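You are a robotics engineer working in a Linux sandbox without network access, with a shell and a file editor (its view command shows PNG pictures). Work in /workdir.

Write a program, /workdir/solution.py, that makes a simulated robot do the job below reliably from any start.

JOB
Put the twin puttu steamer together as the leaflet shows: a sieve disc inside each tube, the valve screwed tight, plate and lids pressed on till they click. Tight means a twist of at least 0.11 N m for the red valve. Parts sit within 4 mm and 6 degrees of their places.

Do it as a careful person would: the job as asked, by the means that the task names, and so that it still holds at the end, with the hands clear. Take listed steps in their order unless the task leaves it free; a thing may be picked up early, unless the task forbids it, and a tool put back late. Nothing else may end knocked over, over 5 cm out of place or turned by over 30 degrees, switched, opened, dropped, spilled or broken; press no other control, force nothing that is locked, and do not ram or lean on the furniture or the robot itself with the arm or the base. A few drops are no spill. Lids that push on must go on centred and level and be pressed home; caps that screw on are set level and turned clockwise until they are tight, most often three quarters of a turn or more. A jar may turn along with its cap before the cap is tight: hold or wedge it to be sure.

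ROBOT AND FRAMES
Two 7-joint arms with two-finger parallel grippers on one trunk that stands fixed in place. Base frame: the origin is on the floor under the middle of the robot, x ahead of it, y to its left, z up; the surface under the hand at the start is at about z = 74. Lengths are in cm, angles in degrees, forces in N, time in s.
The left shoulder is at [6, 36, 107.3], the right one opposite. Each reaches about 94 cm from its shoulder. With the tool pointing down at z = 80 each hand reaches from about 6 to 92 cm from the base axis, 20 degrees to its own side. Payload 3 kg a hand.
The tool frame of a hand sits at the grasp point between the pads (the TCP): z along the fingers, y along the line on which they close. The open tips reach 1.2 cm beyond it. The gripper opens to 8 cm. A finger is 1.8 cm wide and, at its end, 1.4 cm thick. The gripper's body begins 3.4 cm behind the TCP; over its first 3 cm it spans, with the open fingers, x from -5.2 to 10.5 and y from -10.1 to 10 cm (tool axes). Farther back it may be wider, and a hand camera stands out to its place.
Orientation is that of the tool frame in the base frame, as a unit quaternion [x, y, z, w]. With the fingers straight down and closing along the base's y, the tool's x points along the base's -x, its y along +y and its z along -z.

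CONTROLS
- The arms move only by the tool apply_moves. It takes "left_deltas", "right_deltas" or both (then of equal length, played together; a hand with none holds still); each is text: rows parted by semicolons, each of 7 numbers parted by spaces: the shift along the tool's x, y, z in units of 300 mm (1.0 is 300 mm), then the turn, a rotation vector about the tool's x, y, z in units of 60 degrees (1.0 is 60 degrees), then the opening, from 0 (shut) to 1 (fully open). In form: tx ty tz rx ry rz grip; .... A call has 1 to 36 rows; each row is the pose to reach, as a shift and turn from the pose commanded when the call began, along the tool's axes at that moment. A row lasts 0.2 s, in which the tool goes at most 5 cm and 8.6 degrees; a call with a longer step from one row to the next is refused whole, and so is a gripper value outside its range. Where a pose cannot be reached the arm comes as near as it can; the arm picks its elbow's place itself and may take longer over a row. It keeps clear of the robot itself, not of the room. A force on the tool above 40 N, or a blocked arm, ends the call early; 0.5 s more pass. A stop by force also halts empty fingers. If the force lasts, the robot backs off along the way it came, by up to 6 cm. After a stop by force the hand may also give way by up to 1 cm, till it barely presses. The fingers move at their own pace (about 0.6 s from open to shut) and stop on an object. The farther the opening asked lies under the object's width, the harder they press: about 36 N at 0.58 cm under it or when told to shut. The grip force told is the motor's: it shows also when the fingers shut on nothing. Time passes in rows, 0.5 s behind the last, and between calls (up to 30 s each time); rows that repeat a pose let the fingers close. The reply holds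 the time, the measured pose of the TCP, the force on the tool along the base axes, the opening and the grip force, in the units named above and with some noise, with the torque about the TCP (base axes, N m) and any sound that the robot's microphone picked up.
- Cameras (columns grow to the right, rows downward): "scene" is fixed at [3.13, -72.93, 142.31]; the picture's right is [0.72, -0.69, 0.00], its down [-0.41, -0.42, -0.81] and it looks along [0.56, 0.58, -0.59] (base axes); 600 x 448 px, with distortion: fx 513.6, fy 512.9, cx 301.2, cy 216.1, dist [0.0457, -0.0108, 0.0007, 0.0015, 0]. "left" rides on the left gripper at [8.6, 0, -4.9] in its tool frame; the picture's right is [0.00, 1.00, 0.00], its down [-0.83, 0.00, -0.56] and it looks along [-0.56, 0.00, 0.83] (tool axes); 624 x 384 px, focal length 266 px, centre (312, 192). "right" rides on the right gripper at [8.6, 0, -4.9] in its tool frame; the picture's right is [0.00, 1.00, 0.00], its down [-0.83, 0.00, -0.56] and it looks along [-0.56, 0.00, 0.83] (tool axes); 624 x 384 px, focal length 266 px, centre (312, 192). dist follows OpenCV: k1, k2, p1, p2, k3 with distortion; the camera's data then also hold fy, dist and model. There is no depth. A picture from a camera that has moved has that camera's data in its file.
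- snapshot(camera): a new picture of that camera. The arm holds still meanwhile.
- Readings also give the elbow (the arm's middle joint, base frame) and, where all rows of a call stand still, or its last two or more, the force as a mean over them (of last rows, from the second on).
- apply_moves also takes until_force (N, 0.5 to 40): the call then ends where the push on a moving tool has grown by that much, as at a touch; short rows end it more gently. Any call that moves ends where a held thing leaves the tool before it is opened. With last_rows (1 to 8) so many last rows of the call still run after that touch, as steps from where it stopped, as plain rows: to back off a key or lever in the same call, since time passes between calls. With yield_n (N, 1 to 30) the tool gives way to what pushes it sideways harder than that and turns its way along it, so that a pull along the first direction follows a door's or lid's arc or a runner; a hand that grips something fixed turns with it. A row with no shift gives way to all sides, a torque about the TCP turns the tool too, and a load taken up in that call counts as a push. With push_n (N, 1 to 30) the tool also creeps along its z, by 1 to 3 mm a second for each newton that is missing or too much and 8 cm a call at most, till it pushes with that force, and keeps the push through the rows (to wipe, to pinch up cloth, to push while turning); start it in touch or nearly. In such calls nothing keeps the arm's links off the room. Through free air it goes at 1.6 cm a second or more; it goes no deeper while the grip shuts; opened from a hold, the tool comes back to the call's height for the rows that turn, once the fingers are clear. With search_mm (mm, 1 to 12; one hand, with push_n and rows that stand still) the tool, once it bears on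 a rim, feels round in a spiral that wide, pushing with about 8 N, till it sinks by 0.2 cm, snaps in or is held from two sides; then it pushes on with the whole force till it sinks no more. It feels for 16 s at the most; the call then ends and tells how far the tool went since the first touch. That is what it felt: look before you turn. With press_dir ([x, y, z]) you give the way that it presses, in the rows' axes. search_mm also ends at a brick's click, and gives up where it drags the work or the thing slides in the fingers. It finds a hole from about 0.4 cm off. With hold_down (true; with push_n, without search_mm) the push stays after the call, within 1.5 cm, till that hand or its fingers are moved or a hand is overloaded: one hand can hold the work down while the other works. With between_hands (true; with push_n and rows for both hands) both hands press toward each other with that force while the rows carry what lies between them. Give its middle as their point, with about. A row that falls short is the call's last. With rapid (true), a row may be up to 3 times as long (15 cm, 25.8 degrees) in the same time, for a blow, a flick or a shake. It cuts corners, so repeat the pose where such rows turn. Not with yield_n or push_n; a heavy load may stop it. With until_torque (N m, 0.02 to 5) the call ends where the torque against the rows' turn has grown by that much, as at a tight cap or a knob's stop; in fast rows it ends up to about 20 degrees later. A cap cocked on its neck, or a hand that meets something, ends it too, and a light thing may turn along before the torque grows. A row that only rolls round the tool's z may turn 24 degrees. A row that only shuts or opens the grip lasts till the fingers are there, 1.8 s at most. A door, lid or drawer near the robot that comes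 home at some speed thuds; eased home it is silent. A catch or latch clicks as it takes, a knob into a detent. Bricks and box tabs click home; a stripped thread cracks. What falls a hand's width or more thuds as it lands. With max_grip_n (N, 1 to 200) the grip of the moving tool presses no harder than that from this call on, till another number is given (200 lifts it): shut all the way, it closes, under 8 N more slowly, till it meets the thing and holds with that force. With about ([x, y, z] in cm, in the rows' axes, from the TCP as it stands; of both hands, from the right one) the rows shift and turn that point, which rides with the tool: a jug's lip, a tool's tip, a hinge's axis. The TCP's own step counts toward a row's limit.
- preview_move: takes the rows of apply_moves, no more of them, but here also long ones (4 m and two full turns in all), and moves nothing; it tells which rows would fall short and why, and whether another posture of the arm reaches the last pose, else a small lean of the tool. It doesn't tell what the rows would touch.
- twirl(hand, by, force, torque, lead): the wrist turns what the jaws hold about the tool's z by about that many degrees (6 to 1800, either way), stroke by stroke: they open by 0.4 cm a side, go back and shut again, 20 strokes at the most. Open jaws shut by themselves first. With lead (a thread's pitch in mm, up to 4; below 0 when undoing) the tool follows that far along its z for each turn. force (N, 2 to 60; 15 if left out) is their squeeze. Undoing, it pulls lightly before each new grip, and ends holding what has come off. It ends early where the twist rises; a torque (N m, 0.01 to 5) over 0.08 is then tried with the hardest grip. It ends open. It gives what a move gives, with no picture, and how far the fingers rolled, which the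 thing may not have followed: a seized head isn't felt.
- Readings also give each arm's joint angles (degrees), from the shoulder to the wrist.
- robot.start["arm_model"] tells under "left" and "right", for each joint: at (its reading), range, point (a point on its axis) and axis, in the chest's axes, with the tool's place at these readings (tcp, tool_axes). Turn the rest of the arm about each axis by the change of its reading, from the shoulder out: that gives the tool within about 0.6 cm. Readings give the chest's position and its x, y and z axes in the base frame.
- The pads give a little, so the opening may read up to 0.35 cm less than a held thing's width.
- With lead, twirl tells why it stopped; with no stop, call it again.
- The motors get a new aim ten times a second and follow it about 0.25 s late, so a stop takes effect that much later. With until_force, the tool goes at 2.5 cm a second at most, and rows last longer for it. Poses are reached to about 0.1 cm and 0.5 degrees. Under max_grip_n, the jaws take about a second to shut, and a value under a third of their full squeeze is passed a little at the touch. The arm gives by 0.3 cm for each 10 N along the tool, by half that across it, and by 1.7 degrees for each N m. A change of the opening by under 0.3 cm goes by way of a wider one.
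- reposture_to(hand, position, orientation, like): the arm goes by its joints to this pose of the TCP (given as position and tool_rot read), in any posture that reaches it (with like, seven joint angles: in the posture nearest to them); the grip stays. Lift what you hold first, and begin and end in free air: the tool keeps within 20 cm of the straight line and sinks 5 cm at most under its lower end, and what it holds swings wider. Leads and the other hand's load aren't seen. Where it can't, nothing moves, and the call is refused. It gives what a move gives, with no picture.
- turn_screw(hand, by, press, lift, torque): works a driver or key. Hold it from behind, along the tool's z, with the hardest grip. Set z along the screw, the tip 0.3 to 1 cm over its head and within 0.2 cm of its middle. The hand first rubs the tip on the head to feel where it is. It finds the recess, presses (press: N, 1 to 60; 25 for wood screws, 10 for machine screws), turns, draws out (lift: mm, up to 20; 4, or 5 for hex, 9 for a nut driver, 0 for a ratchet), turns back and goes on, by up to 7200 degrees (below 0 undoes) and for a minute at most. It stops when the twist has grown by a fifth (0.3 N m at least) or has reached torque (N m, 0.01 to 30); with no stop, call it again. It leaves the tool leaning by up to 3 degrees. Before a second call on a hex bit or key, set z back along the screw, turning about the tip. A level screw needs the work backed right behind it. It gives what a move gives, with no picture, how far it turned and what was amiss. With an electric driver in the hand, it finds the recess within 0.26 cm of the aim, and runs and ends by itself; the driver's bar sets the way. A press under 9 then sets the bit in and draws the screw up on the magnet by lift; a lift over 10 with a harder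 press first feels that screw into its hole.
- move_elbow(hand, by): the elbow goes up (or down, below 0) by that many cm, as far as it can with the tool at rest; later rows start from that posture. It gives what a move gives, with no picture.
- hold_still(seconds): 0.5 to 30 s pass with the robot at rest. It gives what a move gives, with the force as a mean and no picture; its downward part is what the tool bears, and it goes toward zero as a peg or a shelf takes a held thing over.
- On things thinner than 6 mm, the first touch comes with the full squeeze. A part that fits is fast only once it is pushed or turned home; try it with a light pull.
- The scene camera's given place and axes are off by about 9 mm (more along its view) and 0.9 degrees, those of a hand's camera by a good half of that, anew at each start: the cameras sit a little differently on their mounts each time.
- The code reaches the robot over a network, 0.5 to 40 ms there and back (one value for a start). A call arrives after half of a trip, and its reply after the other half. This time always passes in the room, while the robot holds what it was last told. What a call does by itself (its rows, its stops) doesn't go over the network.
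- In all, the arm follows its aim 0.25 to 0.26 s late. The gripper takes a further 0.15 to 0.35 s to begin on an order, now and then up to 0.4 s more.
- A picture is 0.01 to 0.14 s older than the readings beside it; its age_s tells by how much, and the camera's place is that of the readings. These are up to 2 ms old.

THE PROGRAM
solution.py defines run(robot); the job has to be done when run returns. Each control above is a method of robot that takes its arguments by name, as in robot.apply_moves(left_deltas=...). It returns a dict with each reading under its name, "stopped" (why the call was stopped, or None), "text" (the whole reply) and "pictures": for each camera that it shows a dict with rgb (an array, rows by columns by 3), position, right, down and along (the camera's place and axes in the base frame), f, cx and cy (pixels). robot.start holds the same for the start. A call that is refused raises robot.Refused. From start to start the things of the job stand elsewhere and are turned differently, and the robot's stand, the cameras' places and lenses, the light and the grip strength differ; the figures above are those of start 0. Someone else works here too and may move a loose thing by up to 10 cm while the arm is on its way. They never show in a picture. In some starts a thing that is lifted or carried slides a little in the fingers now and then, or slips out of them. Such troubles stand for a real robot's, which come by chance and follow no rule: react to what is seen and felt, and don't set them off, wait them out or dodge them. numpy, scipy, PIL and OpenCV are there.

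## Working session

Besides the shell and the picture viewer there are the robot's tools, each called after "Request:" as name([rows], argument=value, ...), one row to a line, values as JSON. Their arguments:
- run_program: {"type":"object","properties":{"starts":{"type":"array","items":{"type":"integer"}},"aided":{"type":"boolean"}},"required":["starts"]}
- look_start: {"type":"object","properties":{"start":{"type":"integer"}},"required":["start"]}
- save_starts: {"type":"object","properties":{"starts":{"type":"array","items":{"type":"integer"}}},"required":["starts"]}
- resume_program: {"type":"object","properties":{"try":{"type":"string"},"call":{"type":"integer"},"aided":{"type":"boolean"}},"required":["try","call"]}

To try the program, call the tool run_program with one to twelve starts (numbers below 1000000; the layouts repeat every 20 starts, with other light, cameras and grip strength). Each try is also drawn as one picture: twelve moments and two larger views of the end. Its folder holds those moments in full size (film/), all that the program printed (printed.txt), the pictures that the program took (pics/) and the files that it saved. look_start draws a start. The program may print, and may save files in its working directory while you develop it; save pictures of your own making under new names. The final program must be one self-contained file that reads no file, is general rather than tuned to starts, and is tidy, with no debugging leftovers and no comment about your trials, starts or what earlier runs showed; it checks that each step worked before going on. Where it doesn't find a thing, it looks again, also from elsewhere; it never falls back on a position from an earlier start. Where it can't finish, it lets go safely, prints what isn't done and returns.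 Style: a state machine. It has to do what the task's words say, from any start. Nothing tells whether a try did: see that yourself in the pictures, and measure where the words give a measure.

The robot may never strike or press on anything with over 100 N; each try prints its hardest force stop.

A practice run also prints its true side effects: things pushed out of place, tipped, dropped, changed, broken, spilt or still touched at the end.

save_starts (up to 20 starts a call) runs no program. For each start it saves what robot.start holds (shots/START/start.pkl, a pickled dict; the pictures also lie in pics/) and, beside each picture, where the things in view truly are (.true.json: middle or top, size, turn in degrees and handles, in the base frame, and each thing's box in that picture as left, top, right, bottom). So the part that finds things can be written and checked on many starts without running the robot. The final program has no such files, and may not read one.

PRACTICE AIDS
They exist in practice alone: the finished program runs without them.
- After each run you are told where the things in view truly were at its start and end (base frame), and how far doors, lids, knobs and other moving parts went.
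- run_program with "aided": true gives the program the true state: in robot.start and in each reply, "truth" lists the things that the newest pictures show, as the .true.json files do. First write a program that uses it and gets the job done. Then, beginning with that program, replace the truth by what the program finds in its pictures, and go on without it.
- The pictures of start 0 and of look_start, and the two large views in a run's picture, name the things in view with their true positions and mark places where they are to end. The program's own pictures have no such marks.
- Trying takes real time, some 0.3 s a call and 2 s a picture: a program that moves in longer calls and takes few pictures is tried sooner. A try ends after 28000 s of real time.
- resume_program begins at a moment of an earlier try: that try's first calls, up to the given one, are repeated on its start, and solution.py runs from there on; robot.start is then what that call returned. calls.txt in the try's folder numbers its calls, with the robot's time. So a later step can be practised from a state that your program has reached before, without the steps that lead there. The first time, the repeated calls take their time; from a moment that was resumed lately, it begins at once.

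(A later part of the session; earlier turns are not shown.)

```bash
cd /workdir && sed -n 1,520p solution.py
```

```text
"""Assemble the twin puttu steamer with two arms and their hand cameras.

Lengths are in cm, angles in degrees, forces in N and torques in N m.  A pose is a
4 x 4 matrix.  A part's own frame has its origin in the middle of its foot, z up.
"""
import itertools
import math
from collections import namedtuple
from contextlib import suppress
from dataclasses import dataclass

import cv2
import numpy as np
from scipy.spatial.transform import Rotation

# ------------------------------------------------------------------ frames

UP = np.array([0.0, 0.0, 1.0])
DOWN = np.diag([-1.0, 1.0, -1.0, 1.0])


def pose(at=(0, 0, 0), yaw=0.0, lean=0.0, roll=0.0):
    """The pose at a point, turned about z (yaw), then about its own x (roll) and y (lean)."""
    (cz, cy, cx), (sz, sy, sx) = (f(np.radians([yaw, lean, roll])) for f in (np.cos, np.sin))
    return np.array([[cz * cy - sz * sx * sy, -sz * cx, cz * sy + sz * sx * cy, at[0]],
                     [sz * cy + cz * sx * sy, cz * cx, sz * sy - cz * sx * cy, at[1]],
                     [-cx * sy, sx, cx * cy, at[2]],
                     [0.0, 0.0, 0.0, 1.0]])


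def angles(frame):
    """Yaw, lean and roll of a pose."""
    return np.degrees([math.atan2(-frame[0, 1], frame[1, 1]),
                       math.atan2(-frame[2, 0], frame[2, 2]),
                       math.asin(np.clip(frame[2, 1], -1, 1))])


def inverse(frame):
    return np.linalg.inv(frame)


def carry(frame, points):
    """Points given in a frame, expressed in that frame's parent."""
    return np.asarray(points, float) @ frame[:3, :3].T + frame[:3, 3]


def shifted(frame, by):
    moved = frame.copy()
    moved[:3, 3] += by
    return moved


def raised(frame, by):
    return shifted(frame, by * UP)


def at_height(frame, height):
    return raised(frame, height - frame[2, 3])


def ring(radius, count):
    """Points spread evenly round a level circle."""
    turns = np.linspace(0, 2 * math.pi, count, endpoint=False)
    return radius * np.column_stack([np.cos(turns), np.sin(turns), 0 * turns])


def turn_vector(frame):
    return Rotation.from_matrix(frame[:3, :3]).as_rotvec(degrees=True)


def gap(one, other):
    """Distance and angle between two poses."""
    step = inverse(one) @ other
    return np.linalg.norm(step[:3, 3]), np.linalg.norm(turn_vector(step))


def apart(one, other):
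    """Distance between two poses, seen from above."""
    return math.hypot(*(one[:2, 3] - other[:2, 3]))


def nearest(points, others):
    return np.linalg.norm(points[:, None] - others[None], axis=2).min()


def tilt(frame):
    return math.degrees(math.acos(np.clip(frame[2, 2], -1, 1)))


def unit(vector):
    return vector / (np.linalg.norm(vector, axis=-1, keepdims=True) + 1e-9)


def wrap(angle, middle=0.0):
    return (angle - middle + 180) % 360 - 180 + middle


# ------------------------------------------------------------------ the steamer's parts

TABLE = 74.0
SOCKETS = ((3.825, 0.0), (-3.825, 0.0))
NIPPLE = (0.0, -5.8)
HANDLE = namedtuple('Handle', 'middle half_width height')(11.0, 2.4, 6.7)

Solid = namedtuple('Solid', 'radius low high bore at', defaults=(-1.0, (0.0, 0.0)))

# A way for a part to lie after a fall: how it leans, by how much it is turned to set it on its way up,
# where it may be held for that (height on its axis, yaw from across it) and the openings (as in Kind).
Fall = namedtuple('Fall', 'lean turn holds width opening')


@dataclass(frozen=True)
class Kind:
    """What the leaflet's parts measure, and how each is held and seated."""
    name: str
    count: int
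    solids: tuple
    holds: tuple = ()        # (x, y, z, yaw) of the grasp point in the part's frame
    width: tuple = (0, 0)    # the opening reads between these when the part is held
    opening: float = 8.0     # to reach round the part
    release: float = 8.0     # to let go of it in its seat
    seat: float = 0.0        # its foot when it is home, over the pot's foot
    entry: float = 0.0       # its foot over the seat where it may first touch
    slack: float = 0.5       # it has gone in if it stops no higher than this over the seat
    presses: tuple = ()      # the forces that are tried till it clicks
    pegged: bool = False     # whether it goes over a close-fitting peg
    falls: tuple = ()
    round: bool = True

    @property
    def radius(self):
        return max(solid.radius + math.hypot(*solid.at) for solid in self.solids)

    @property
    def height(self):
        return max((solid.high for solid in self.solids), default=0.0)


POT = Kind('pot', 1, (Solid(9.0, 1.0, 7.0, 8.0), Solid(8.2, 7.0, 9.5, 7.5),
                      *(Solid(2.9, 5.4, 6.4, at=(x, 0.0)) for x in (-9.9, 9.9))), round=False)
GASKET = Kind('gasket', 1, (Solid(8.2, 1.2, 1.45, 7.0), Solid(7.2, 0.0, 1.45, 7.0)),
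              holds=((0, 7.58, 1.6, 0), (0, -7.58, 1.6, 0)), width=(0.8, 1.5),
              opening=3.6, release=2.8, seat=8.3, entry=1.2, slack=1.15)
PLATE = Kind('plate', 1, (Solid(8.2, 1.2, 1.5), Solid(6.9, 0.0, 1.2), Solid(0.35, 1.5, 2.7, at=NIPPLE),
                          *(Solid(3.05, 1.5, 3.6, 2.95, at) for at in SOCKETS)),
             holds=tuple((x, y, 3.0, yaw + skew) for x, y in SOCKETS for yaw in (0, 180) for skew in (0, -20, 20)),
             width=(5.7, 6.3), seat=8.6, entry=1.2, slack=0.95, presses=(25.0, 33.0), round=False)
VALVE = Kind('valve', 1, (Solid(1.25, 0.65, 2.6), Solid(0.8, 0.0, 0.65)),
             holds=((0, 0, 1.9, 0),), width=(2.1, 2.75), opening=5.5, release=3.6,
             seat=10.5, entry=1.0, slack=0.45, pegged=True,
             falls=(Fall(90, 70, ((1.7, 0), (1.3, 90)), (2.1, 2.8), 5.5),
                    Fall(180, 60, ((1.7, 0),), (2.1, 2.8), 5.5)))
SIEVE = Kind('sieve', 2, (Solid(2.2, 0.0, 0.35), Solid(0.8, 0.35, 3.5)),
             holds=((0, 0, 3.1, 0),), width=(1.2, 1.7), opening=5.0, release=2.2,
             seat=10.1, entry=2.1, slack=0.4, pegged=True,
             falls=(Fall(113, 68, ((2.5, 0), (1.5, 90)), (1.2, 4.6), 6.0),))
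TUBE = Kind('tube', 2, (Solid(2.55, 0.0, 13.5, 2.45), Solid(2.75, 6.1, 10.55, 2.45)),
            holds=((0, 0, 12.15, 0),), width=(4.9, 5.65), release=7.0, seat=10.1, entry=3.6, slack=1.0,
            falls=(Fall(90, 90, ((11.8, 0), (8.3, 0), (3.0, 0)), (4.7, 5.65), 8.0),
                   Fall(180, 90, ((1.7, 0),), (4.7, 5.65), 8.0)))
LID = Kind('lid', 2, (Solid(2.85, 0.0, 1.15), Solid(1.0, 1.85, 3.0)),
           holds=((0, 0, 2.7, 0),), width=(1.7, 2.15), opening=5.5, release=4.0,
           seat=22.7, entry=0.9, slack=0.45, presses=(6.0, 8.0),
           falls=(Fall(131, 74, ((0.55, 0),), (5.2, 6.0), 8.0), Fall(180, 49, ((0.55, 0),), (5.2, 6.0), 8.0)))
LEAFLET = Kind('leaflet', 1, (), round=False)
ORDER = (GASKET, PLATE, VALVE, SIEVE, TUBE, LID)


class Part:
    def __init__(self, kind, frame):
        self.kind = kind
        self.pose = frame
        self.slot = None       # its place in the steamer once it is fitted
        self.perched = False   # whether it rests on some other thing

    @property
    def middle(self):
        return carry(self.pose, self.kind.height / 2 * UP)

    @property
    def fall(self):
        """The way it lies, or None if it is the right way up."""
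        return next((fall for fall in self.kind.falls if abs(fall.lean - tilt(self.pose)) < 23), None)

    def outline(self):
        """Points round the part, in its own frame."""
        return np.vstack([ring(solid.radius, 12) + (*solid.at, z)
                          for solid in self.kind.solids for z in (solid.low, solid.high)])

    def columns(self):
        """Upright cylinders (x, y, radius, top) that cover the part."""
        slant = math.sin(math.radians(tilt(self.pose)))
        found = []
        for solid in self.kind.solids:
            steps = 2 + int(slant * (solid.high - solid.low) / 2)
            axis = carry(self.pose, [(*solid.at, z) for z in np.linspace(solid.high, solid.low, steps)])
            for x, y, z in axis[:1] if tilt(self.pose) < 6 else axis:
                found.append((x, y, solid.radius, z + solid.radius * slant))
        return found


def resting(kind, lean=0.0, yaw=0.0, at=(0, 0, TABLE)):
    """The pose of a part that leans like this on a surface, with its middle over a point of it."""
    part = Part(kind, pose(lean=lean))
    lowest = carry(part.pose, part.outline())[:, 2].min()
    return pose(at, yaw) @ shifted(part.pose, (-part.middle[0], 0, -lowest))


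class Leaflet(Part):
    """The standing card: its pose is the middle of its front edge, x pointing into it."""
    HALF_WIDTH, HEIGHT, SLOPE = 21.0, 26.5, math.radians(30)

    def __init__(self, frame):
        super().__init__(LEAFLET, frame)

    def distance(self, points):
        x, y, z = carry(inverse(self.pose), points).T
        face = z * math.sin(self.SLOPE) - x * math.cos(self.SLOPE)
        return np.maximum.reduce([face, -x, np.abs(y) - self.HALF_WIDTH, z - self.HEIGHT])


class Obstacles:
    """Things as columns standing on the table, so that going straight up is always safe."""

    def __init__(self, parts, leaflet=None):
        self.columns = np.array([column for part in parts for column in part.columns()], float).reshape(-1, 4)
        self.leaflet = leaflet

    def distance(self, points):
        x, y, radius, top = self.columns.T
        side = np.hypot(points[:, :1] - x, points[:, 1:2] - y) - radius
        above = points[:, 2:] - top
        both = np.where((side > 0) & (above > 0), np.hypot(side, above), np.maximum(side, above))
        nearest = both.min(axis=1, initial=99.0)
        return np.minimum(nearest, self.leaflet.distance(points)) if self.leaflet else nearest


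class World:
    """Where everything was last seen."""

    def __init__(self):
        self.pot = None
        self.leaflet = None
        self.parts = []

    def things(self, without=()):
        return [part for part in [self.pot] + self.parts if part and part not in without]

    def obstacles(self, without=()):
        return Obstacles(self.things(without), self.leaflet)

    def loose(self, kind=None):
        return [part for part in self.parts if part.slot is None and kind in (None, part.kind)]

    def missing(self, kind):
        return kind.count - sum(part.kind is kind for part in self.parts)

    def fitted(self, kind, slot=None):
        return next((part for part in self.steamer() if part.kind is kind and slot in (None, part.slot)), None)

    def steamer(self):
        return self.things(self.loose())

    def open_slots(self, kind):
        """Where a part of this kind is still wanted; the plate's two ways round are its slots."""
        if kind is PLATE:
            return [] if self.fitted(PLATE) else [0, 1]
        return [slot for slot in range(kind.count) if not self.fitted(kind, slot)]

    def next_kind(self):
        return next((kind for kind in ORDER if self.open_slots(kind)), None)

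    def sits(self, part, slot):
        """Whether a part is in this seat, level and right down."""
        seat, points = self.seat(part.kind, slot), part.outline()
        rise = (carry(part.pose, points) - carry(seat, points))[:, 2].max()
        angle = tilt(part.pose) if part.kind.round else gap(part.pose, seat)[1]
        return apart(part.pose, seat) < 0.45 and rise < 0.5 and angle < 5

    def seat(self, kind, slot):
        """The pose that a part has when it is home."""
        if kind in (GASKET, PLATE):
            return self.pot.pose @ pose((0, 0, kind.seat), 180 * slot)
        if kind is LID:
            return self.fitted(TUBE, slot).pose @ pose((0, 0, LID.seat - TUBE.seat))
        at = NIPPLE if kind is VALVE else SOCKETS[slot]
        return self.fitted(PLATE).pose @ pose((*at, kind.seat - PLATE.seat))


# ------------------------------------------------------------------ the robot

FULL_OPENING = 8.0
TIP = 1.2
CAMERA_MOUNT = np.array([8.6, 0.0, -4.9])
CAMERA_ALONG = np.array([-0.562, 0.0, 0.827])


def box_points(low, high, spacing):
    """Points on the faces of a box."""
    axes = [np.linspace(a, b, 1 + math.ceil((b - a) / spacing)) for a, b in zip(low, high)]
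    grid = np.array(list(itertools.product(*axes)))
    return grid[(np.isclose(grid, low) | np.isclose(grid, high)).any(axis=1)]


HAND = np.vstack([box_points((-2.2, -10.2, -11.5), (2.2, 10.2, -3.4), 2.0),     # body
                  box_points((-5.2, -1.8, -9.2), (-2.2, 1.8, -5.2), 2.0),       # box on its back
                  box_points((6.8, -1.9, -9.6), (11.2, 1.9, -4.9), 2.0),        # camera
                  box_points((2.2, -0.6, -11.0), (6.8, 0.6, -8.0), 2.5),        # camera's stalk
                  box_points((-4.2, -4.2, -30.0), (4.2, 4.2, -11.5), 4.2)])     # wrist
LINK_RADIUS = 6.5
PARKING = np.array([42.0, 46.0, TABLE + 32])     # of the left hand
MOST_FAILURES = 3                                # at one pose


def finger_boxes(opening):
    """Lowest and highest corners of the boxes that make up both fingers, in the tool's frame."""
    boxes = []
    for inner, outer, back, front in ((0.0, 1.4, -0.9, TIP), (0.5, 2.0, -2.0, -0.9), (1.0, 2.6, -3.4, -2.0)):
        near, far = opening / 2 + inner, opening / 2 + outer
        boxes += [((-0.9, near, back), (0.9, far, front)), ((-0.9, -far, back), (0.9, -near, front))]
    return boxes


def finger_points(opening):
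    return np.array([corner for box in finger_boxes(opening) for corner in itertools.product(*zip(*box))])


class Mishap(Exception):
    """Something did not go as planned."""


class OutOfReach(Mishap):
    """The arm has come only near a pose."""


class Link:
    """The calls to the robot, with its latest readings."""

    def __init__(self, robot):
        self.robot = robot
        self.readings = dict(robot.start)
        self.clicks = 0      # how many latches have been heard to take, less those heard to let go

    def call(self, name, **arguments):
        try:
            reply = getattr(self.robot, name)(**arguments)
        except self.robot.Refused as refusal:
            raise Mishap(f'{name} was refused: {refusal}') from refusal
        self.readings.update(reply)
        heard = str(reply.get('heard'))
        self.clicks += heard.count('snap') - heard.count('pop')
        return reply


# links are points along the forearm; wrists are where its end may be if the arm picks some other posture.
Posture = namedtuple('Posture', 'strain links wrists')


class Arm:
    UPPER_ARM, FOREARM, CRANK = 32.66, 39.28, math.radians(12.1)
    HUB, OFFSET = 20.7, 8.8      # the wrist's place behind the TCP and off the tool's axis
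    FORK = 6.5                   # the forearm reaches the wrist from this far to one side
    ROW_SHIFT, ROW_TURN, ROWS = 30.0, 60.0, 36

    def __init__(self, link, name):
        self.link, self.name = link, name
        self.side = 1 if name == 'left' else -1
        model = link.readings['arm_model'][name]
        self.shoulder = np.array(link.readings['chest position']) + model['point'][0]
        self.twist_range = sorted(self.side * limit for limit in model['range'][6])
        self.parking = pose(PARKING * (1, self.side, 1)) @ DOWN
        self.rest = list(self.joints)
        self.opening = FULL_OPENING
        self.load = None     # the held part
        self.hold = None     # its pose in the tool's frame
        self.span = None     # its width between the fingers
        self.taken = None    # the tool's pose when it took the part
        self.aim = self.pose
        self.shunned = []    # aims that came to nothing

    def reading(self, what):
        return self.link.readings[f'{self.name}_{what}']

    @property
    def pose(self):
        frame = pose(self.reading('position'))
        frame[:3, :3] = Rotation.from_quat(self.reading('tool_rot')).as_matrix()
        return frame

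    @property
    def joints(self):
        return self.reading('joint angles')

    @property
    def width(self):
        return self.reading('gripper_width')

    def held(self):
        """The held part where it is now."""
        return Part(self.load.kind, self.pose @ self.hold)

    def bearing(self, frame):
        x, y = frame[:2, 3] - self.shoulder[:2]
        return math.degrees(math.atan2(y, x))

    def heading(self, frame):
        """Yaw, lean and roll of a tool pose, with the yaw in the turn that the wrist allows."""
        yaw, lean, roll = angles(frame @ DOWN)
        return np.array([wrap(yaw, self.bearing(frame) + np.mean(self.twist_range)), lean, roll])

    def posture(self, frame):
        """The easiest way for the arm to stand at a tool pose: the elbow up, the wrist off its limits."""
        low, high = self.twist_range
        twist = np.tile(np.arange(low + 12, high - 12, 1.0), 2)
        back = -frame[:3, 2]
        across = np.outer(np.cos(np.radians(twist)), frame[:3, 0]) + np.outer(np.sin(np.radians(twist)), frame[:3, 1])
        wrist = frame[:3, 3] + self.HUB * back + self.OFFSET * across
        reach = np.linalg.norm(self.shoulder - wrist, axis=1)
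        inward = (self.shoulder - wrist) / reach[:, None]
        corner = np.arccos(np.clip((self.FOREARM ** 2 + reach ** 2 - self.UPPER_ARM ** 2)
                                   / (2 * self.FOREARM * reach), -1, 1))
        along, sideways = inward @ back, (inward * across).sum(axis=1)
        ratio = np.cos(corner + self.CRANK) / np.hypot(along, sideways)
        bend = np.arctan2(sideways, along) + np.repeat([1, -1], len(twist) // 2) * np.arccos(np.clip(ratio, -1, 1))
        forearm = np.outer(np.cos(bend), back) + np.sin(bend)[:, None] * across
        outward = unit(forearm - (forearm * inward).sum(axis=1)[:, None] * inward)
        swivel = np.degrees(np.arccos(np.clip(outward[:, 2] / np.sqrt(1 - inward[:, 2] ** 2), -1, 1)))
        roll = np.degrees(np.arccos(np.clip((np.cross(outward, inward) * np.cross(back, across)).sum(axis=1), -1, 1)))
        bend = wrap(np.degrees(bend), 73)
        strain = (swivel / 12 + (roll / 70) ** 2 + np.abs(twist) / 120
                  + np.maximum(0, 40 - np.minimum(twist - low, high - twist)) / 15
                  + np.maximum(0, reach - 66) / 2 + np.maximum(0, 28 - reach) / 2)
        strain[(np.abs(ratio) > 1) | (reach > 70.8) | (reach < 23.5) | (bend < -22) | (bend > 168)
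               | (roll > 140) | (swivel > 50)] = math.inf
        best = np.argmin(strain if strain.min() < math.inf else reach)
        elbow = wrist[best] + self.FOREARM * (math.cos(corner[best]) * inward[best] + math.sin(corner[best]) * outward[best])
        links, fork, possible = np.linspace(wrist[best], elbow, 6), self.FORK * np.cross(across, back), strain < math.inf
        return Posture(strain[best], np.vstack([links, links[:3] + fork[best]]),
                       np.vstack([wrist[possible], (wrist + fork)[possible]]))

    def rows(self, start, frames, openings):
        rows = []
        for frame, opening in zip(frames, itertools.chain(openings, itertools.repeat(self.opening))):
            step = inverse(start) @ frame
            row = [*step[:3, 3] / self.ROW_SHIFT, *turn_vector(step) / self.ROW_TURN, opening / FULL_OPENING]
            rows.append(' '.join(f'{value:.5f}' for value in row))
        return {f'{self.name}_deltas': '; '.join(rows)}

    def play(self, frames, rest=1, openings=(), **options):
        """Go through poses, one to a row.  Returns why the robot stopped early, or None."""
        start, frames = self.pose, list(frames) + [frames[-1]] * rest
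        self.aim = frames[-1]
        while frames:
            count = 1
            while count < min(len(frames), self.ROWS) and gap(start, frames[count])[1] < 172:
                count += 1
            stopped = self.link.call('apply_moves', **self.rows(start, frames[:count], openings), **options)['stopped']
            if self.load and self.width < self.span - 0.7:
                lost, self.load = self.load, None
                raise Mishap(f'the {lost.kind.name} slipped out of the fingers')
            if stopped:
                return stopped
            start, frames = frames[count - 1], frames[count:]
        return None

    def line(self, start, goal, speed, turn=8.0):
        """Poses from one to another that gather and lose speed gently."""
        first, last = self.heading(start), self.heading(goal)
        need = max(np.linalg.norm(goal[:3, 3] - start[:3, 3]) / speed, np.linalg.norm(last - first) / turn)
        count = math.ceil(need) + 2 if need > 0.4 else 1
        steps = np.array([min(k + 1, count - k, 3) for k in range(count)])
        return [pose(start[:3, 3] + share * (goal[:3, 3] - start[:3, 3]), *(first + share * (last - first))) @ DOWN
                for share in steps.cumsum() / steps.sum()]

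    def glide(self, goal, speed=2.0):
        self.follow(self.line(self.pose, goal, speed))

    def follow(self, frames):
        """Go through free air to the last of these poses."""
        stopped = self.play(frames)
        distance, angle = gap(self.pose, frames[-1])
        if stopped:
            self.shunned += [frames[-1]] * MOST_FAILURES
            raise Mishap(f'the {self.name} hand was {stopped}')
        if distance > 2.0 or angle > 5.0:
            raise OutOfReach(f'the {self.name} hand did not reach its goal')

    def settle(self, goal):
        """Work off what is left of a move."""
        for _ in range(2):
            distance, angle = gap(self.pose, goal)
            if distance > 0.15 or angle > 0.6:
                self.glide(goal, 1.0)

    def lower(self, goal, force, step):
        """Go down over a pose and to it, until something pushes back.  Returns whether it did."""
        depth = self.pose[2, 3] - goal[2, 3]
        heights = np.linspace(depth, 0, 1 + max(1, math.ceil(depth / step)))[1:]
        return bool(self.play([raised(goal, height) for height in heights], until_force=force))

    def descend(self, goal, force=4.0):
        """Come down to a pose beside or round a thing, feeling for anything in the way."""
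        self.glide(raised(goal, 2.8))
        if not self.lower(goal, force, 0.4):
            self.settle(goal)
        elif self.pose[2, 3] > goal[2, 3] + 0.4:
            raise Mishap(f'the {self.name} fingers met something on their way down')

    def press(self, force):
        """Press on what the tool bears on, up to this force in all."""
        self.lower(raised(self.pose, -2.1), max(force - self.reading('contact_force')[2], 2.0), 0.062)

    def feel_round(self, middle):
        """Bear lightly on a peg and circle over it, wider and wider.  Returns whether the tool has sunk."""
        top = self.pose[2, 3]
        for radius in (0.09, 0.17, 0.25, 0.33):
            level = at_height(middle, self.pose[2, 3])
            self.play([shifted(level, point) for point in ring(radius, round(90 * radius) + 1)] + [level],
                      rest=2, push_n=2, press_dir=(-level[2, :3]).tolist())
            if self.pose[2, 3] < top - 0.2:
```

```bash
cd /workdir && cat src_042/f_job.py
```

```text
# ------------------------------------------------------------------ the job

SURVEYS = (((55, 40, 0), (77, 38, 0), (65, 18, 0)),          # x, y to the hand's side, yaw away from that side
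           ((42, 14, 30), (72, 8, -25), (56, 54, -30), (74, 30, 35)))
CALIBRATION = ((-70, 0, 25), (0, 28, 22), (80, 0, 25), (20, 0, 36))      # yaw as above, lean, distance
PROBES = [(0, 0, 0), (0, 0, 0), *ring(0.16, 4)]
CLOSE_LOOKS = ((-40, 10, 22), (50, 10, 22))
RISING, SNUG, HOME = 0.1, 0.16, 0.28               # twists; a pot that is not wedged bears no more than SNUG
GRIP_TWIST = 0.012                                 # what the pads pass on without slipping, for each N of grip
PITCH = 0.1
STROKE, LEAST_TURN, MOST_TURN = 240, 600, 1600     # of the valve
MOST_STEPS, MOST_MISHAPS = 300, 16


class Job:
    """The state machine: each state does one step, checks it and returns the next state."""

    def __init__(self, robot):
        self.link = Link(robot)
        self.arms = [Arm(self.link, name) for name in ('left', 'right')]
        self.world = World()
        self.eyes = Eyes(self.link, self.world, self.arms)
        self.views = []          # the latest pictures of the table
        self.plan = None         # the Transfer under way
        self.tightening = None
        self.doubtful = set()    # kinds of part that may have fallen over
        self.faults = []         # what the last look found amiss
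        self.screwed = 0.0       # how far the valve has been turned
        self.calibrated = self.tight = self.borne_down = False

    def run(self):
        state, mishaps = self.survey, 0
        for _ in range(MOST_STEPS):
            try:
                state = state()
            except Mishap as mishap:
                print(f'{state.__name__}: {mishap}')
                mishaps += 1
                state = self.recover if mishaps <= MOST_MISHAPS else None
            if not state:
                break
        self.finish()

    # -------------------------------------------------------------- helpers

    def other(self, arm):
        return self.arms[1 - self.arms.index(arm)]

    def go(self, arm, goal):
        arm.travel(goal, self.world.obstacles([arm.load]))

    def park(self, arm):
        """Take a hand out of the way, and untwist the arm there; go by the joints if it is hemmed in."""
        if max(gap(arm.pose, arm.parking)) > 3:
            with suppress(OutOfReach):
                self.go(arm, arm.parking)
        if max(abs(arm.joints[2]), abs(arm.joints[4])) > 45 or max(gap(arm.pose, arm.parking)) > 5:
            self.link.call('reposture_to', hand=arm.name, position=arm.parking[:3, 3].tolist(),
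                           orientation=Rotation.from_matrix(arm.parking[:3, :3]).as_quat().tolist(), like=arm.rest)

    def view_from(self, arm, frame):
        arm.opening = FULL_OPENING
        with suppress(OutOfReach):
            self.go(arm, at_height(frame, max(frame[2, 3], arm.clear_height(frame, self.world.obstacles()))))
        return self.eyes.look(arm)

    def sweep(self, spots):
        """Pictures of the table from high above."""
        return [self.view_from(arm, vantage((x, y * arm.side, TABLE), 47.4, -yaw * arm.side, 20))
                for arm in self.arms for x, y, yaw in spots]

    def circle(self, arm, point, stations):
        """Pictures of a point from several sides."""
        self.park(self.other(arm))
        bearing = arm.bearing(pose(point))
        views = []
        for yaw, lean, distance in stations:
            frames = [vantage(point, distance - 3 * ease / 4, bearing - (yaw * arm.side) * (1 - ease / 8), lean / (1 + ease))
                      for ease in range(5)]
            frame = next((frame for frame in frames if strain(arm, frame) < 3.5), None)
            views += [] if frame is None else [self.view_from(arm, frame)]
        return views

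    def nearer_arm(self, point):
        return self.arms[0 if point[1] > 0 else 1]

    def clicks_owed(self):
        return sum(bool(part.kind.presses) for part in self.world.steamer()) - self.link.clicks

    def pick_pose(self):
        return self.plan.part.pose @ self.plan.grasp

    def target(self):
        plan = self.plan
        return plan.place if plan.slot is None else self.world.seat(plan.part.kind, plan.slot) @ plan.place

    def over_target(self, height):
        """The tool pose that has the held part this far over where it is to go."""
        return raised(self.target(), height) @ inverse(self.plan.arm.hold)

    def shortfall(self):
        """How far the held part is over where it is to go."""
        return self.plan.arm.pose[2, 3] - self.over_target(0)[2, 3]

    def touch(self, frames, opening):
        """Set the fingertips on the steamer in the easiest of these tool poses.  Returns the arm that does it."""
        obstacles = self.world.obstacles()
        cost, arm, frame = min(((pose_cost(arm, raised(frame, 1.0), opening, obstacles, obstacles, 6), arm, frame)
                                for arm in self.arms for frame in frames), key=lambda way: way[0])
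        if cost == math.inf:
            raise Mishap('found no way to press on the steamer')
        self.park(self.other(arm))
        arm.opening = opening
        self.go(arm, raised(frame, 6))
        self.check_steamer(arm)
        arm.glide(raised(frame, 1.5))
        arm.lower(raised(frame, -1.0), 3.0, 0.1)
        return arm

    def check_steamer(self, arm):
        parts = self.world.things([part for part in self.world.loose() if not part.perched])
        if score([self.eyes.look(arm)], parts, coarse=0.5) < FAINT:
            raise Mishap('the steamer is no longer where it was')

    def confirm(self, arm, part, slot):
        """Draw the hand back and check that the part sits in this seat."""
        part.pose, part.slot, part.perched = self.world.seat(part.kind, slot), slot, False
        arm.glide(raised(arm.pose, 6), 1.5)
        latched = part.kind.presses and self.clicks_owed() <= 0
        if not self.eyes.is_home([self.eyes.look(arm)], part) and not latched:
            part.slot = None
            raise Mishap(f'the {part.kind.name} does not sit in its place')
        return self.choose

    def make_room(self, planner, wanted=()):
        """Plan to set a part down elsewhere, one in the way or a wanted one, so that the planner finds a way."""
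        world = self.world
        blockers = [part for part in world.loose() if part not in wanted]
        if planner(blockers):
            for part in sorted(blockers, key=lambda part: part.kind.height):
                if planner([other for other in blockers if other is not part]):
                    blockers.remove(part)
        else:
            blockers = []
        for part in blockers + list(wanted):
            home = part.pose
            for spot in free_spots(world, part)[:8]:
                helpful, target = [], table_target(part.kind, spot, part.fall.lean if part.fall else 0)
                for place in target.places if plan_transfer(world, self.arms, part, [target]) else ():
                    if part.fall or not part.kind.round or not helpful:
                        part.pose = place
                        helps = planner([other for other in blockers if other is not part])
                    helpful += [place] if helps else []
                part.pose = home
                self.plan = helpful and plan_transfer(world, self.arms, part, [Target(None, helpful)])
                if self.plan:
                    return self.approach
        raise Mishap('found no way to do the next step')

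    def targets(self, part):
        """Where a part should go next: to one of its seats or, if it has fallen over, onto the table on its way up."""
        if part.fall:
            return [table_target(part.kind, spot, part.fall.lean - part.fall.turn)
                    for spot in free_spots(self.world, part)[:3]]
        return [seat_target(part.kind, slot, self.later_cost(slot) if part.kind is PLATE else 0)
                for slot in self.world.open_slots(part.kind)]

    def later_cost(self, slot):
        """How hard the valve will be to tighten with the plate this way round."""
        for without, extra in ((self.world.loose(PLATE), 0.0), (self.world.loose(), 8.0)):
            plan = plan_tightening(self.world, self.arms, self.world.seat(PLATE, slot), without)
            if plan:
                return plan.cost + extra
        return 40.0

    # -------------------------------------------------------------- looking round

    def survey(self):
        self.views = self.sweep(SURVEYS[0])
        return self.take_stock if self.calibrated else self.calibrate

    def calibrate(self):
        self.eyes.spot_pot(self.views)
        if not self.world.pot:
            self.eyes.spot_pot(self.sweep(SURVEYS[1]))
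        if not self.world.pot:
            raise Mishap('the pot is not to be seen')
        rim = carry(self.world.pot.pose, POT.height * UP)
        close_views = [view for arm in self.arms for view in self.circle(arm, rim, CALIBRATION)]
        self.calibrated = self.eyes.calibrate(self.views, close_views)
        if not self.calibrated:
            raise Mishap('the pictures of the pot do not agree')
        self.park(self.arms[-1])
        return self.take_stock

    def take_stock(self):
        """Find everything; for what is missing, look again from elsewhere and for other ways that it may lie."""
        world, eyes = self.world, self.eyes
        for again in (False, True):
            if again:
                self.views += self.sweep(SURVEYS[1])
            if eyes.find_steamer(self.views):
                eyes.find_handles(self.views)
                if not world.leaflet:
                    eyes.find_leaflet(self.views)
                if eyes.find_loose(self.views) and world.leaflet:
                    return self.examine
            elif again:
                raise Mishap('the steamer is not to be seen')
        top = carry(world.pot.pose, POT.height * UP)
        self.views += self.circle(self.nearer_arm(top), top, CLOSE_LOOKS)
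        for kind in filter(world.missing, sorted(ORDER, key=lambda kind: -kind.radius * kind.height)):
            eyes.find_strays(self.views, kind)
            self.doubtful.add(kind)
        return self.examine

    def examine(self):
        for part in self.world.loose():
            if part.kind in self.doubtful:
                views = self.circle(self.nearer_arm(part.middle), part.middle, CLOSE_LOOKS)
                if views:
                    self.eyes.examine(views, part)
        self.doubtful.clear()
        return self.choose

    def choose(self):
        """Plan the next step of the leaflet."""
        world, kind = self.world, self.world.next_kind()
        self.plan = None
        if self.clicks_owed() > 0 and not self.borne_down and not (kind and world.fitted(TUBE)):
            return self.bear_down
        if world.fitted(VALVE) and not self.tight:
            return self.choose_hands
        if not kind:
            return self.inspect
        if not world.loose(kind):
            raise Mishap(f'no {kind.name} is to be seen')
        wanted = [part for part in world.loose(kind) if part.perched] or world.loose(kind)
        if kind is GASKET and apart(wanted[0].pose, world.pot.pose) < 0.7:
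            return self.nudge_gasket
        targets = {part: self.targets(part) for part in wanted}

        def planner(without):
            plans = [plan_transfer(world, self.arms, part, targets[part], without) for part in wanted]
            return min(filter(None, plans), key=lambda plan: plan.cost, default=None)
        self.plan = planner([])
        return self.approach if self.plan else self.make_room(planner, wanted)

    # -------------------------------------------------------------- moving a part

    def approach(self):
        arm, part = self.plan.arm, self.plan.part
        part.pose = self.plan.pick
        print('==', part.kind.name, arm.name, self.plan.slot, 'cost %.1f' % self.plan.cost, np.round(angles(self.pick_pose() @ DOWN)), np.round(angles(self.target() @ self.plan.grasp @ DOWN)))  # DEV
        self.park(self.other(arm))
        arm.opening = (part.fall or part.kind).opening
        self.go(arm, raised(self.pick_pose(), LOOK_HEIGHT))
        self.eyes.find(self.eyes.look(arm), part)
        arm.glide(raised(self.pick_pose(), 3.5))
        self.eyes.find(self.eyes.look(arm), part)
        return self.grasp

    def grasp(self):
        arm, part = self.plan.arm, self.plan.part
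        arm.descend(self.pick_pose())
        arm.shut_on(part.kind.name, *(part.fall or part.kind).width)
        if not part.fall:
            self.eyes.find(self.eyes.look(arm), part, FAINT)
        arm.take(part)
        return self.set_down if self.plan.slot is None else self.bring

    def set_down(self):
        arm, part = self.plan.arm, self.plan.part
        self.go(arm, self.over_target(2.6))
        if not part.fall:
            with suppress(Mishap):
                self.eyes.check_hold(self.eyes.look(arm), arm)
            arm.glide(self.over_target(1.6))
        arm.lower(self.over_target(-0.8), 2.5, 0.1)
        opening = (part.fall or part.kind).opening
        part.pose, part.perched, arm.load = self.target(), False, None
        arm.grip(opening)
        arm.glide(raised(arm.pose, LOOK_HEIGHT))
        self.doubtful.add(part.kind)
        return self.examine

    def bring(self):
        arm = self.plan.arm
        self.go(arm, self.over_target(arm.load.kind.entry + 4))
        view = self.eyes.look(arm)
        self.eyes.check_hold(view, arm)
        self.eyes.track(view, arm)
        return self.seat

    def seat(self):
        """Lower the part into its seat; where it stops short, lift it and try a little to the side."""
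        arm, kind = self.plan.arm, self.plan.part.kind
        for probe in PROBES:
            for _ in range(3):
                arm.glide(self.over_target(kind.entry + (4 if kind is GASKET else 0.9)))
                view = self.eyes.look(arm)
                if not self.eyes.check_hold(view, arm):
                    break
            self.eyes.track(view, arm)
            if kind is LID:
                self.eyes.refit(view, arm, self.world.fitted(TUBE, self.plan.slot))
            arm.glide(shifted(self.over_target(kind.entry + 0.35), probe))
            goal, clicks = shifted(self.over_target(-0.4), probe), self.link.clicks
            if kind is GASKET:
                goal[2, 3] = TABLE + POT.height + TIP + 0.15
            touched = arm.lower(goal, 2.5 if kind is VALVE else 3.5, 0.1)
            print('   seat', kind.name, 'off', np.round(arm.pose[:3, 3] - self.over_target(0)[:3, 3], 2), arm.reading('contact_force'))  # DEV
            if kind.pegged and self.shortfall() > kind.slack and arm.feel_round(goal):
                arm.lower(at_height(arm.pose, goal[2, 3]), 2.5, 0.1)
                print('   felt', np.round(arm.pose[:3, 3] - self.over_target(0)[:3, 3], 2))  # DEV
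            if self.link.clicks > clicks:
                return self.release
            if not touched or self.shortfall() < kind.slack:
                return self.press
        raise Mishap(f'the {kind.name} does not go in')

    def press(self):
        arm, clicks = self.plan.arm, self.link.clicks
        for force in self.plan.part.kind.presses:
            if self.link.clicks <= clicks:
                arm.press(force)
                print('   press', force, self.link.clicks, np.round(arm.pose[:3, 3] - self.over_target(0)[:3, 3], 2), arm.reading('contact_force'))  # DEV
        return self.release

    def release(self):
        arm, part = self.plan.arm, self.plan.part
        arm.load, self.borne_down = None, False
        arm.grip(part.kind.release)
        return self.confirm(arm, part, self.plan.slot)

    def nudge_gasket(self):
        """Push a gasket that has caught on the pot's rim inward and down at its high side."""
        gasket = self.world.loose(GASKET)[0]
        top = max(carry(gasket.pose, ring(GASKET.holds[0][1], 36) + GASKET.height * UP), key=lambda point: point[2])
        way = (self.world.pot.middle - gasket.middle) * (1, 1, 0)
        arm = self.touch([pose(top + TIP * UP, yaw) @ DOWN for yaw in SPINS], 0.0)
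        steps = np.arange(0, np.linalg.norm(way) + 0.2, 0.03)
        arm.play([shifted(arm.pose, step * unit(way)) for step in steps], rest=8, push_n=5)
        return self.confirm(arm, gasket, 0)

    def bear_down(self):
        """Press on both sockets, or on both lids, with the fingertips, to make a latch take that has not."""
        world, self.borne_down = self.world, True
        kind, opening = (LID, 2 * SOCKETS[0][0] - 1.4) if world.fitted(LID) else (PLATE, 0.0)
        top = world.fitted(PLATE).pose @ pose((0, 0, kind.seat + kind.height - PLATE.seat + TIP))
        arm = self.touch([top @ pose(yaw=yaw) @ DOWN for yaw in (90, -90)], opening)
        arm.press(PLATE.presses[-1])
        arm.glide(raised(arm.pose, 6))
        return self.choose

    # -------------------------------------------------------------- the valve

    def valve_pose(self):
        """The turning hand's pose at the start of a stroke."""
        arm, valve = self.tightening.turner, self.world.fitted(VALVE)
        return over_valve(arm, valve.pose, arm.twist_range[1] - 25)

    def screw(self, by, step, torque):
        """Turn the held valve clockwise, following its thread.  Returns whether the twist rose by this torque."""
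        arm = self.tightening.turner
        turns = [arm.pose @ pose((0, 0, angle * PITCH / 360), angle) for angle in np.arange(step, by + 0.1, step)]
        return 'torque' in (arm.play(turns, until_torque=torque) or '')

    def choose_hands(self):
        """Plan the tightening; one hand does it alone if the other can by no means get at a handle."""
        def planner(without):
            return plan_tightening(self.world, self.arms, self.world.fitted(PLATE).pose, without)
        self.tightening = planner([])
        with suppress(Mishap):
            return self.wedge_pot if self.tightening else self.make_room(planner)
        turner = min(self.arms, key=lambda arm: strain(arm, over_valve(arm, self.world.fitted(VALVE).pose), 10.0))
        self.tightening = Tightening(0.0, turner, self.other(turner), None)
        self.park(self.tightening.holder)
        return self.reach_valve

    def wedge_pot(self):
        holder, wedge = self.tightening.holder, self.world.pot.pose @ self.tightening.wedge
        self.park(self.tightening.turner)
        holder.opening = 0.0
        self.go(holder, raised(wedge, LOOK_HEIGHT))
        self.check_steamer(holder)
        holder.descend(wedge)
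        return self.reach_valve

    def reach_valve(self):
        arm = self.tightening.turner
        arm.opening = VALVE.release
        self.go(arm, raised(self.valve_pose(), 6))
        self.eyes.track(self.eyes.look(arm), arm)
        arm.descend(self.valve_pose(), 3.0)
        self.eyes.track(self.eyes.look(arm), arm)
        return self.turn_valve

    def turn_valve(self):
        """One stroke; where the twist rises, go on slowly till the valve is tight."""
        arm, valve = self.tightening.turner, self.world.fitted(VALVE)
        arm.settle(self.valve_pose())
        arm.shut_on(VALVE.name, *VALVE.width)
        first = arm.heading(arm.pose)[0]
        most = SNUG if self.tightening.wedge is None or self.screwed < LEAST_TURN else HOME
        twist = min(max(GRIP_TWIST * arm.reading('gripper_force'), SNUG), most)
        rose = self.screw(STROKE, 10, RISING)
        stiff = rose and self.screw(42, 1.2, twist - min(max(arm.reading('torque')[2], 0), RISING))
        turned = first - arm.heading(arm.pose)[0]
        print('   stroke turned %.0f z %.2f w %.2f' % (turned, arm.pose[2, 3], arm.width), rose, stiff, arm.reading('torque'), self.tightening.holder.reading('contact_force'))  # DEV
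        self.screwed += turned
        self.tight = stiff and self.screwed > LEAST_TURN
        valve.pose = raised(valve.pose, -turned * PITCH / 360)
        if not self.tight and (stiff or self.screwed > MOST_TURN):
            return self.unscrew
        arm.grip(VALVE.release)
        if self.tight:
            return self.leave_valve
        arm.follow(arm.line(arm.pose, arm.pose @ pose(yaw=-turned), 1.0, 22.0))
        return self.turn_valve

    def unscrew(self):
        """Take off a valve that has stuck early or never comes tight, to set it on afresh."""
        arm, valve = self.tightening.turner, self.world.fitted(VALVE)
        self.screwed = 0.0
        for _ in range(3):
            self.link.call('twirl', hand=arm.name, by=-720, force=30, lead=-10 * PITCH)
            if arm.reading('gripper_force') > 5 and VALVE.width[0] < arm.width < VALVE.width[1]:
                valve.pose, valve.slot = arm.pose @ inverse(pose(VALVE.holds[0][:3]) @ DOWN), None
                arm.take(valve)
                break
        else:
            arm.grip(VALVE.release)
        return self.leave_valve

    def leave_valve(self):
        arm, holder = self.tightening.turner, self.tightening.holder
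        arm.glide(raised(arm.pose, LOOK_HEIGHT))
        view = self.eyes.look(arm)
        self.park(arm)
        holder.glide(raised(holder.pose, LOOK_HEIGHT))
        self.park(holder)
        if not self.tight:
            raise Mishap('the valve did not run onto its thread properly')
        return self.choose if self.eyes.find_steamer([view]) else self.survey

    # -------------------------------------------------------------- the end, and mishaps

    def inspect(self):
        middle = carry(self.world.pot.pose, 16 * UP)
        views = [view for arm in self.arms for view in self.circle(arm, middle, ((0, 0, 30),))]
        views = views or self.sweep(SURVEYS[0])
        if self.eyes.find_steamer(views):
            self.eyes.find_handles(views)
        self.faults = [f'the {part.kind.name} does not show in its place' for part in self.world.parts
                       if part.kind not in (GASKET, SIEVE) and not self.eyes.is_home(views, part)]
        return None

    def put_back(self, arm):
        """Set the held part down on the table, the way up that it was; failing that, where it was taken."""
        part, grasp = arm.load, inverse(arm.hold)
        lean = part.fall.lean if part.fall else 0
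        cost, place = min((placing(self.world, arm, part, grasp, table_target(part.kind, spot, lean))
                           for spot in free_spots(self.world, part)[:6]), key=lambda way: way[0])
        if cost == math.inf:
            place = arm.taken @ arm.hold
        self.plan = Transfer(0.0, arm, part, part.pose, grasp, None, place)
        self.set_down()

    def withdraw(self):
        """Put back what is held, open the fingers and take both hands away, the one nearer the pot first."""
        pot = self.world.pot
        for arm in sorted(self.arms, key=lambda arm: apart(arm.pose, pot.pose) if pot else 0):
            if arm.load:
                self.put_back(arm)
            if arm.opening == 0 and arm.width > 0.5:
                arm.grip(min(arm.width + 1.2, FULL_OPENING))
            self.park(arm)

    def recover(self):
        """Start afresh from a new look round, minded to do the step that failed in some other way."""
        for arm in self.arms:
            if apart(arm.aim, arm.parking) > 1:
                arm.shunned.append(arm.aim)
        if self.plan:
            self.doubtful.add(self.plan.part.kind)
        self.withdraw()
        return self.survey

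    def finish(self):
        try:
            self.withdraw()
        except Mishap as mishap:
            self.faults.append(str(mishap))
        undone = [f'a {kind.name} is not fitted' for kind in ORDER if self.world.open_slots(kind)]
        undone += ['the valve is not tight'] * (not self.tight)
        undone += ['the plate or a lid has not clicked'] * (self.clicks_owed() > 0)
        print('Not done: ' + '; '.join(undone + self.faults) if undone or self.faults else 'The steamer is put together.')


def run(robot):
    Job(robot).run()
```

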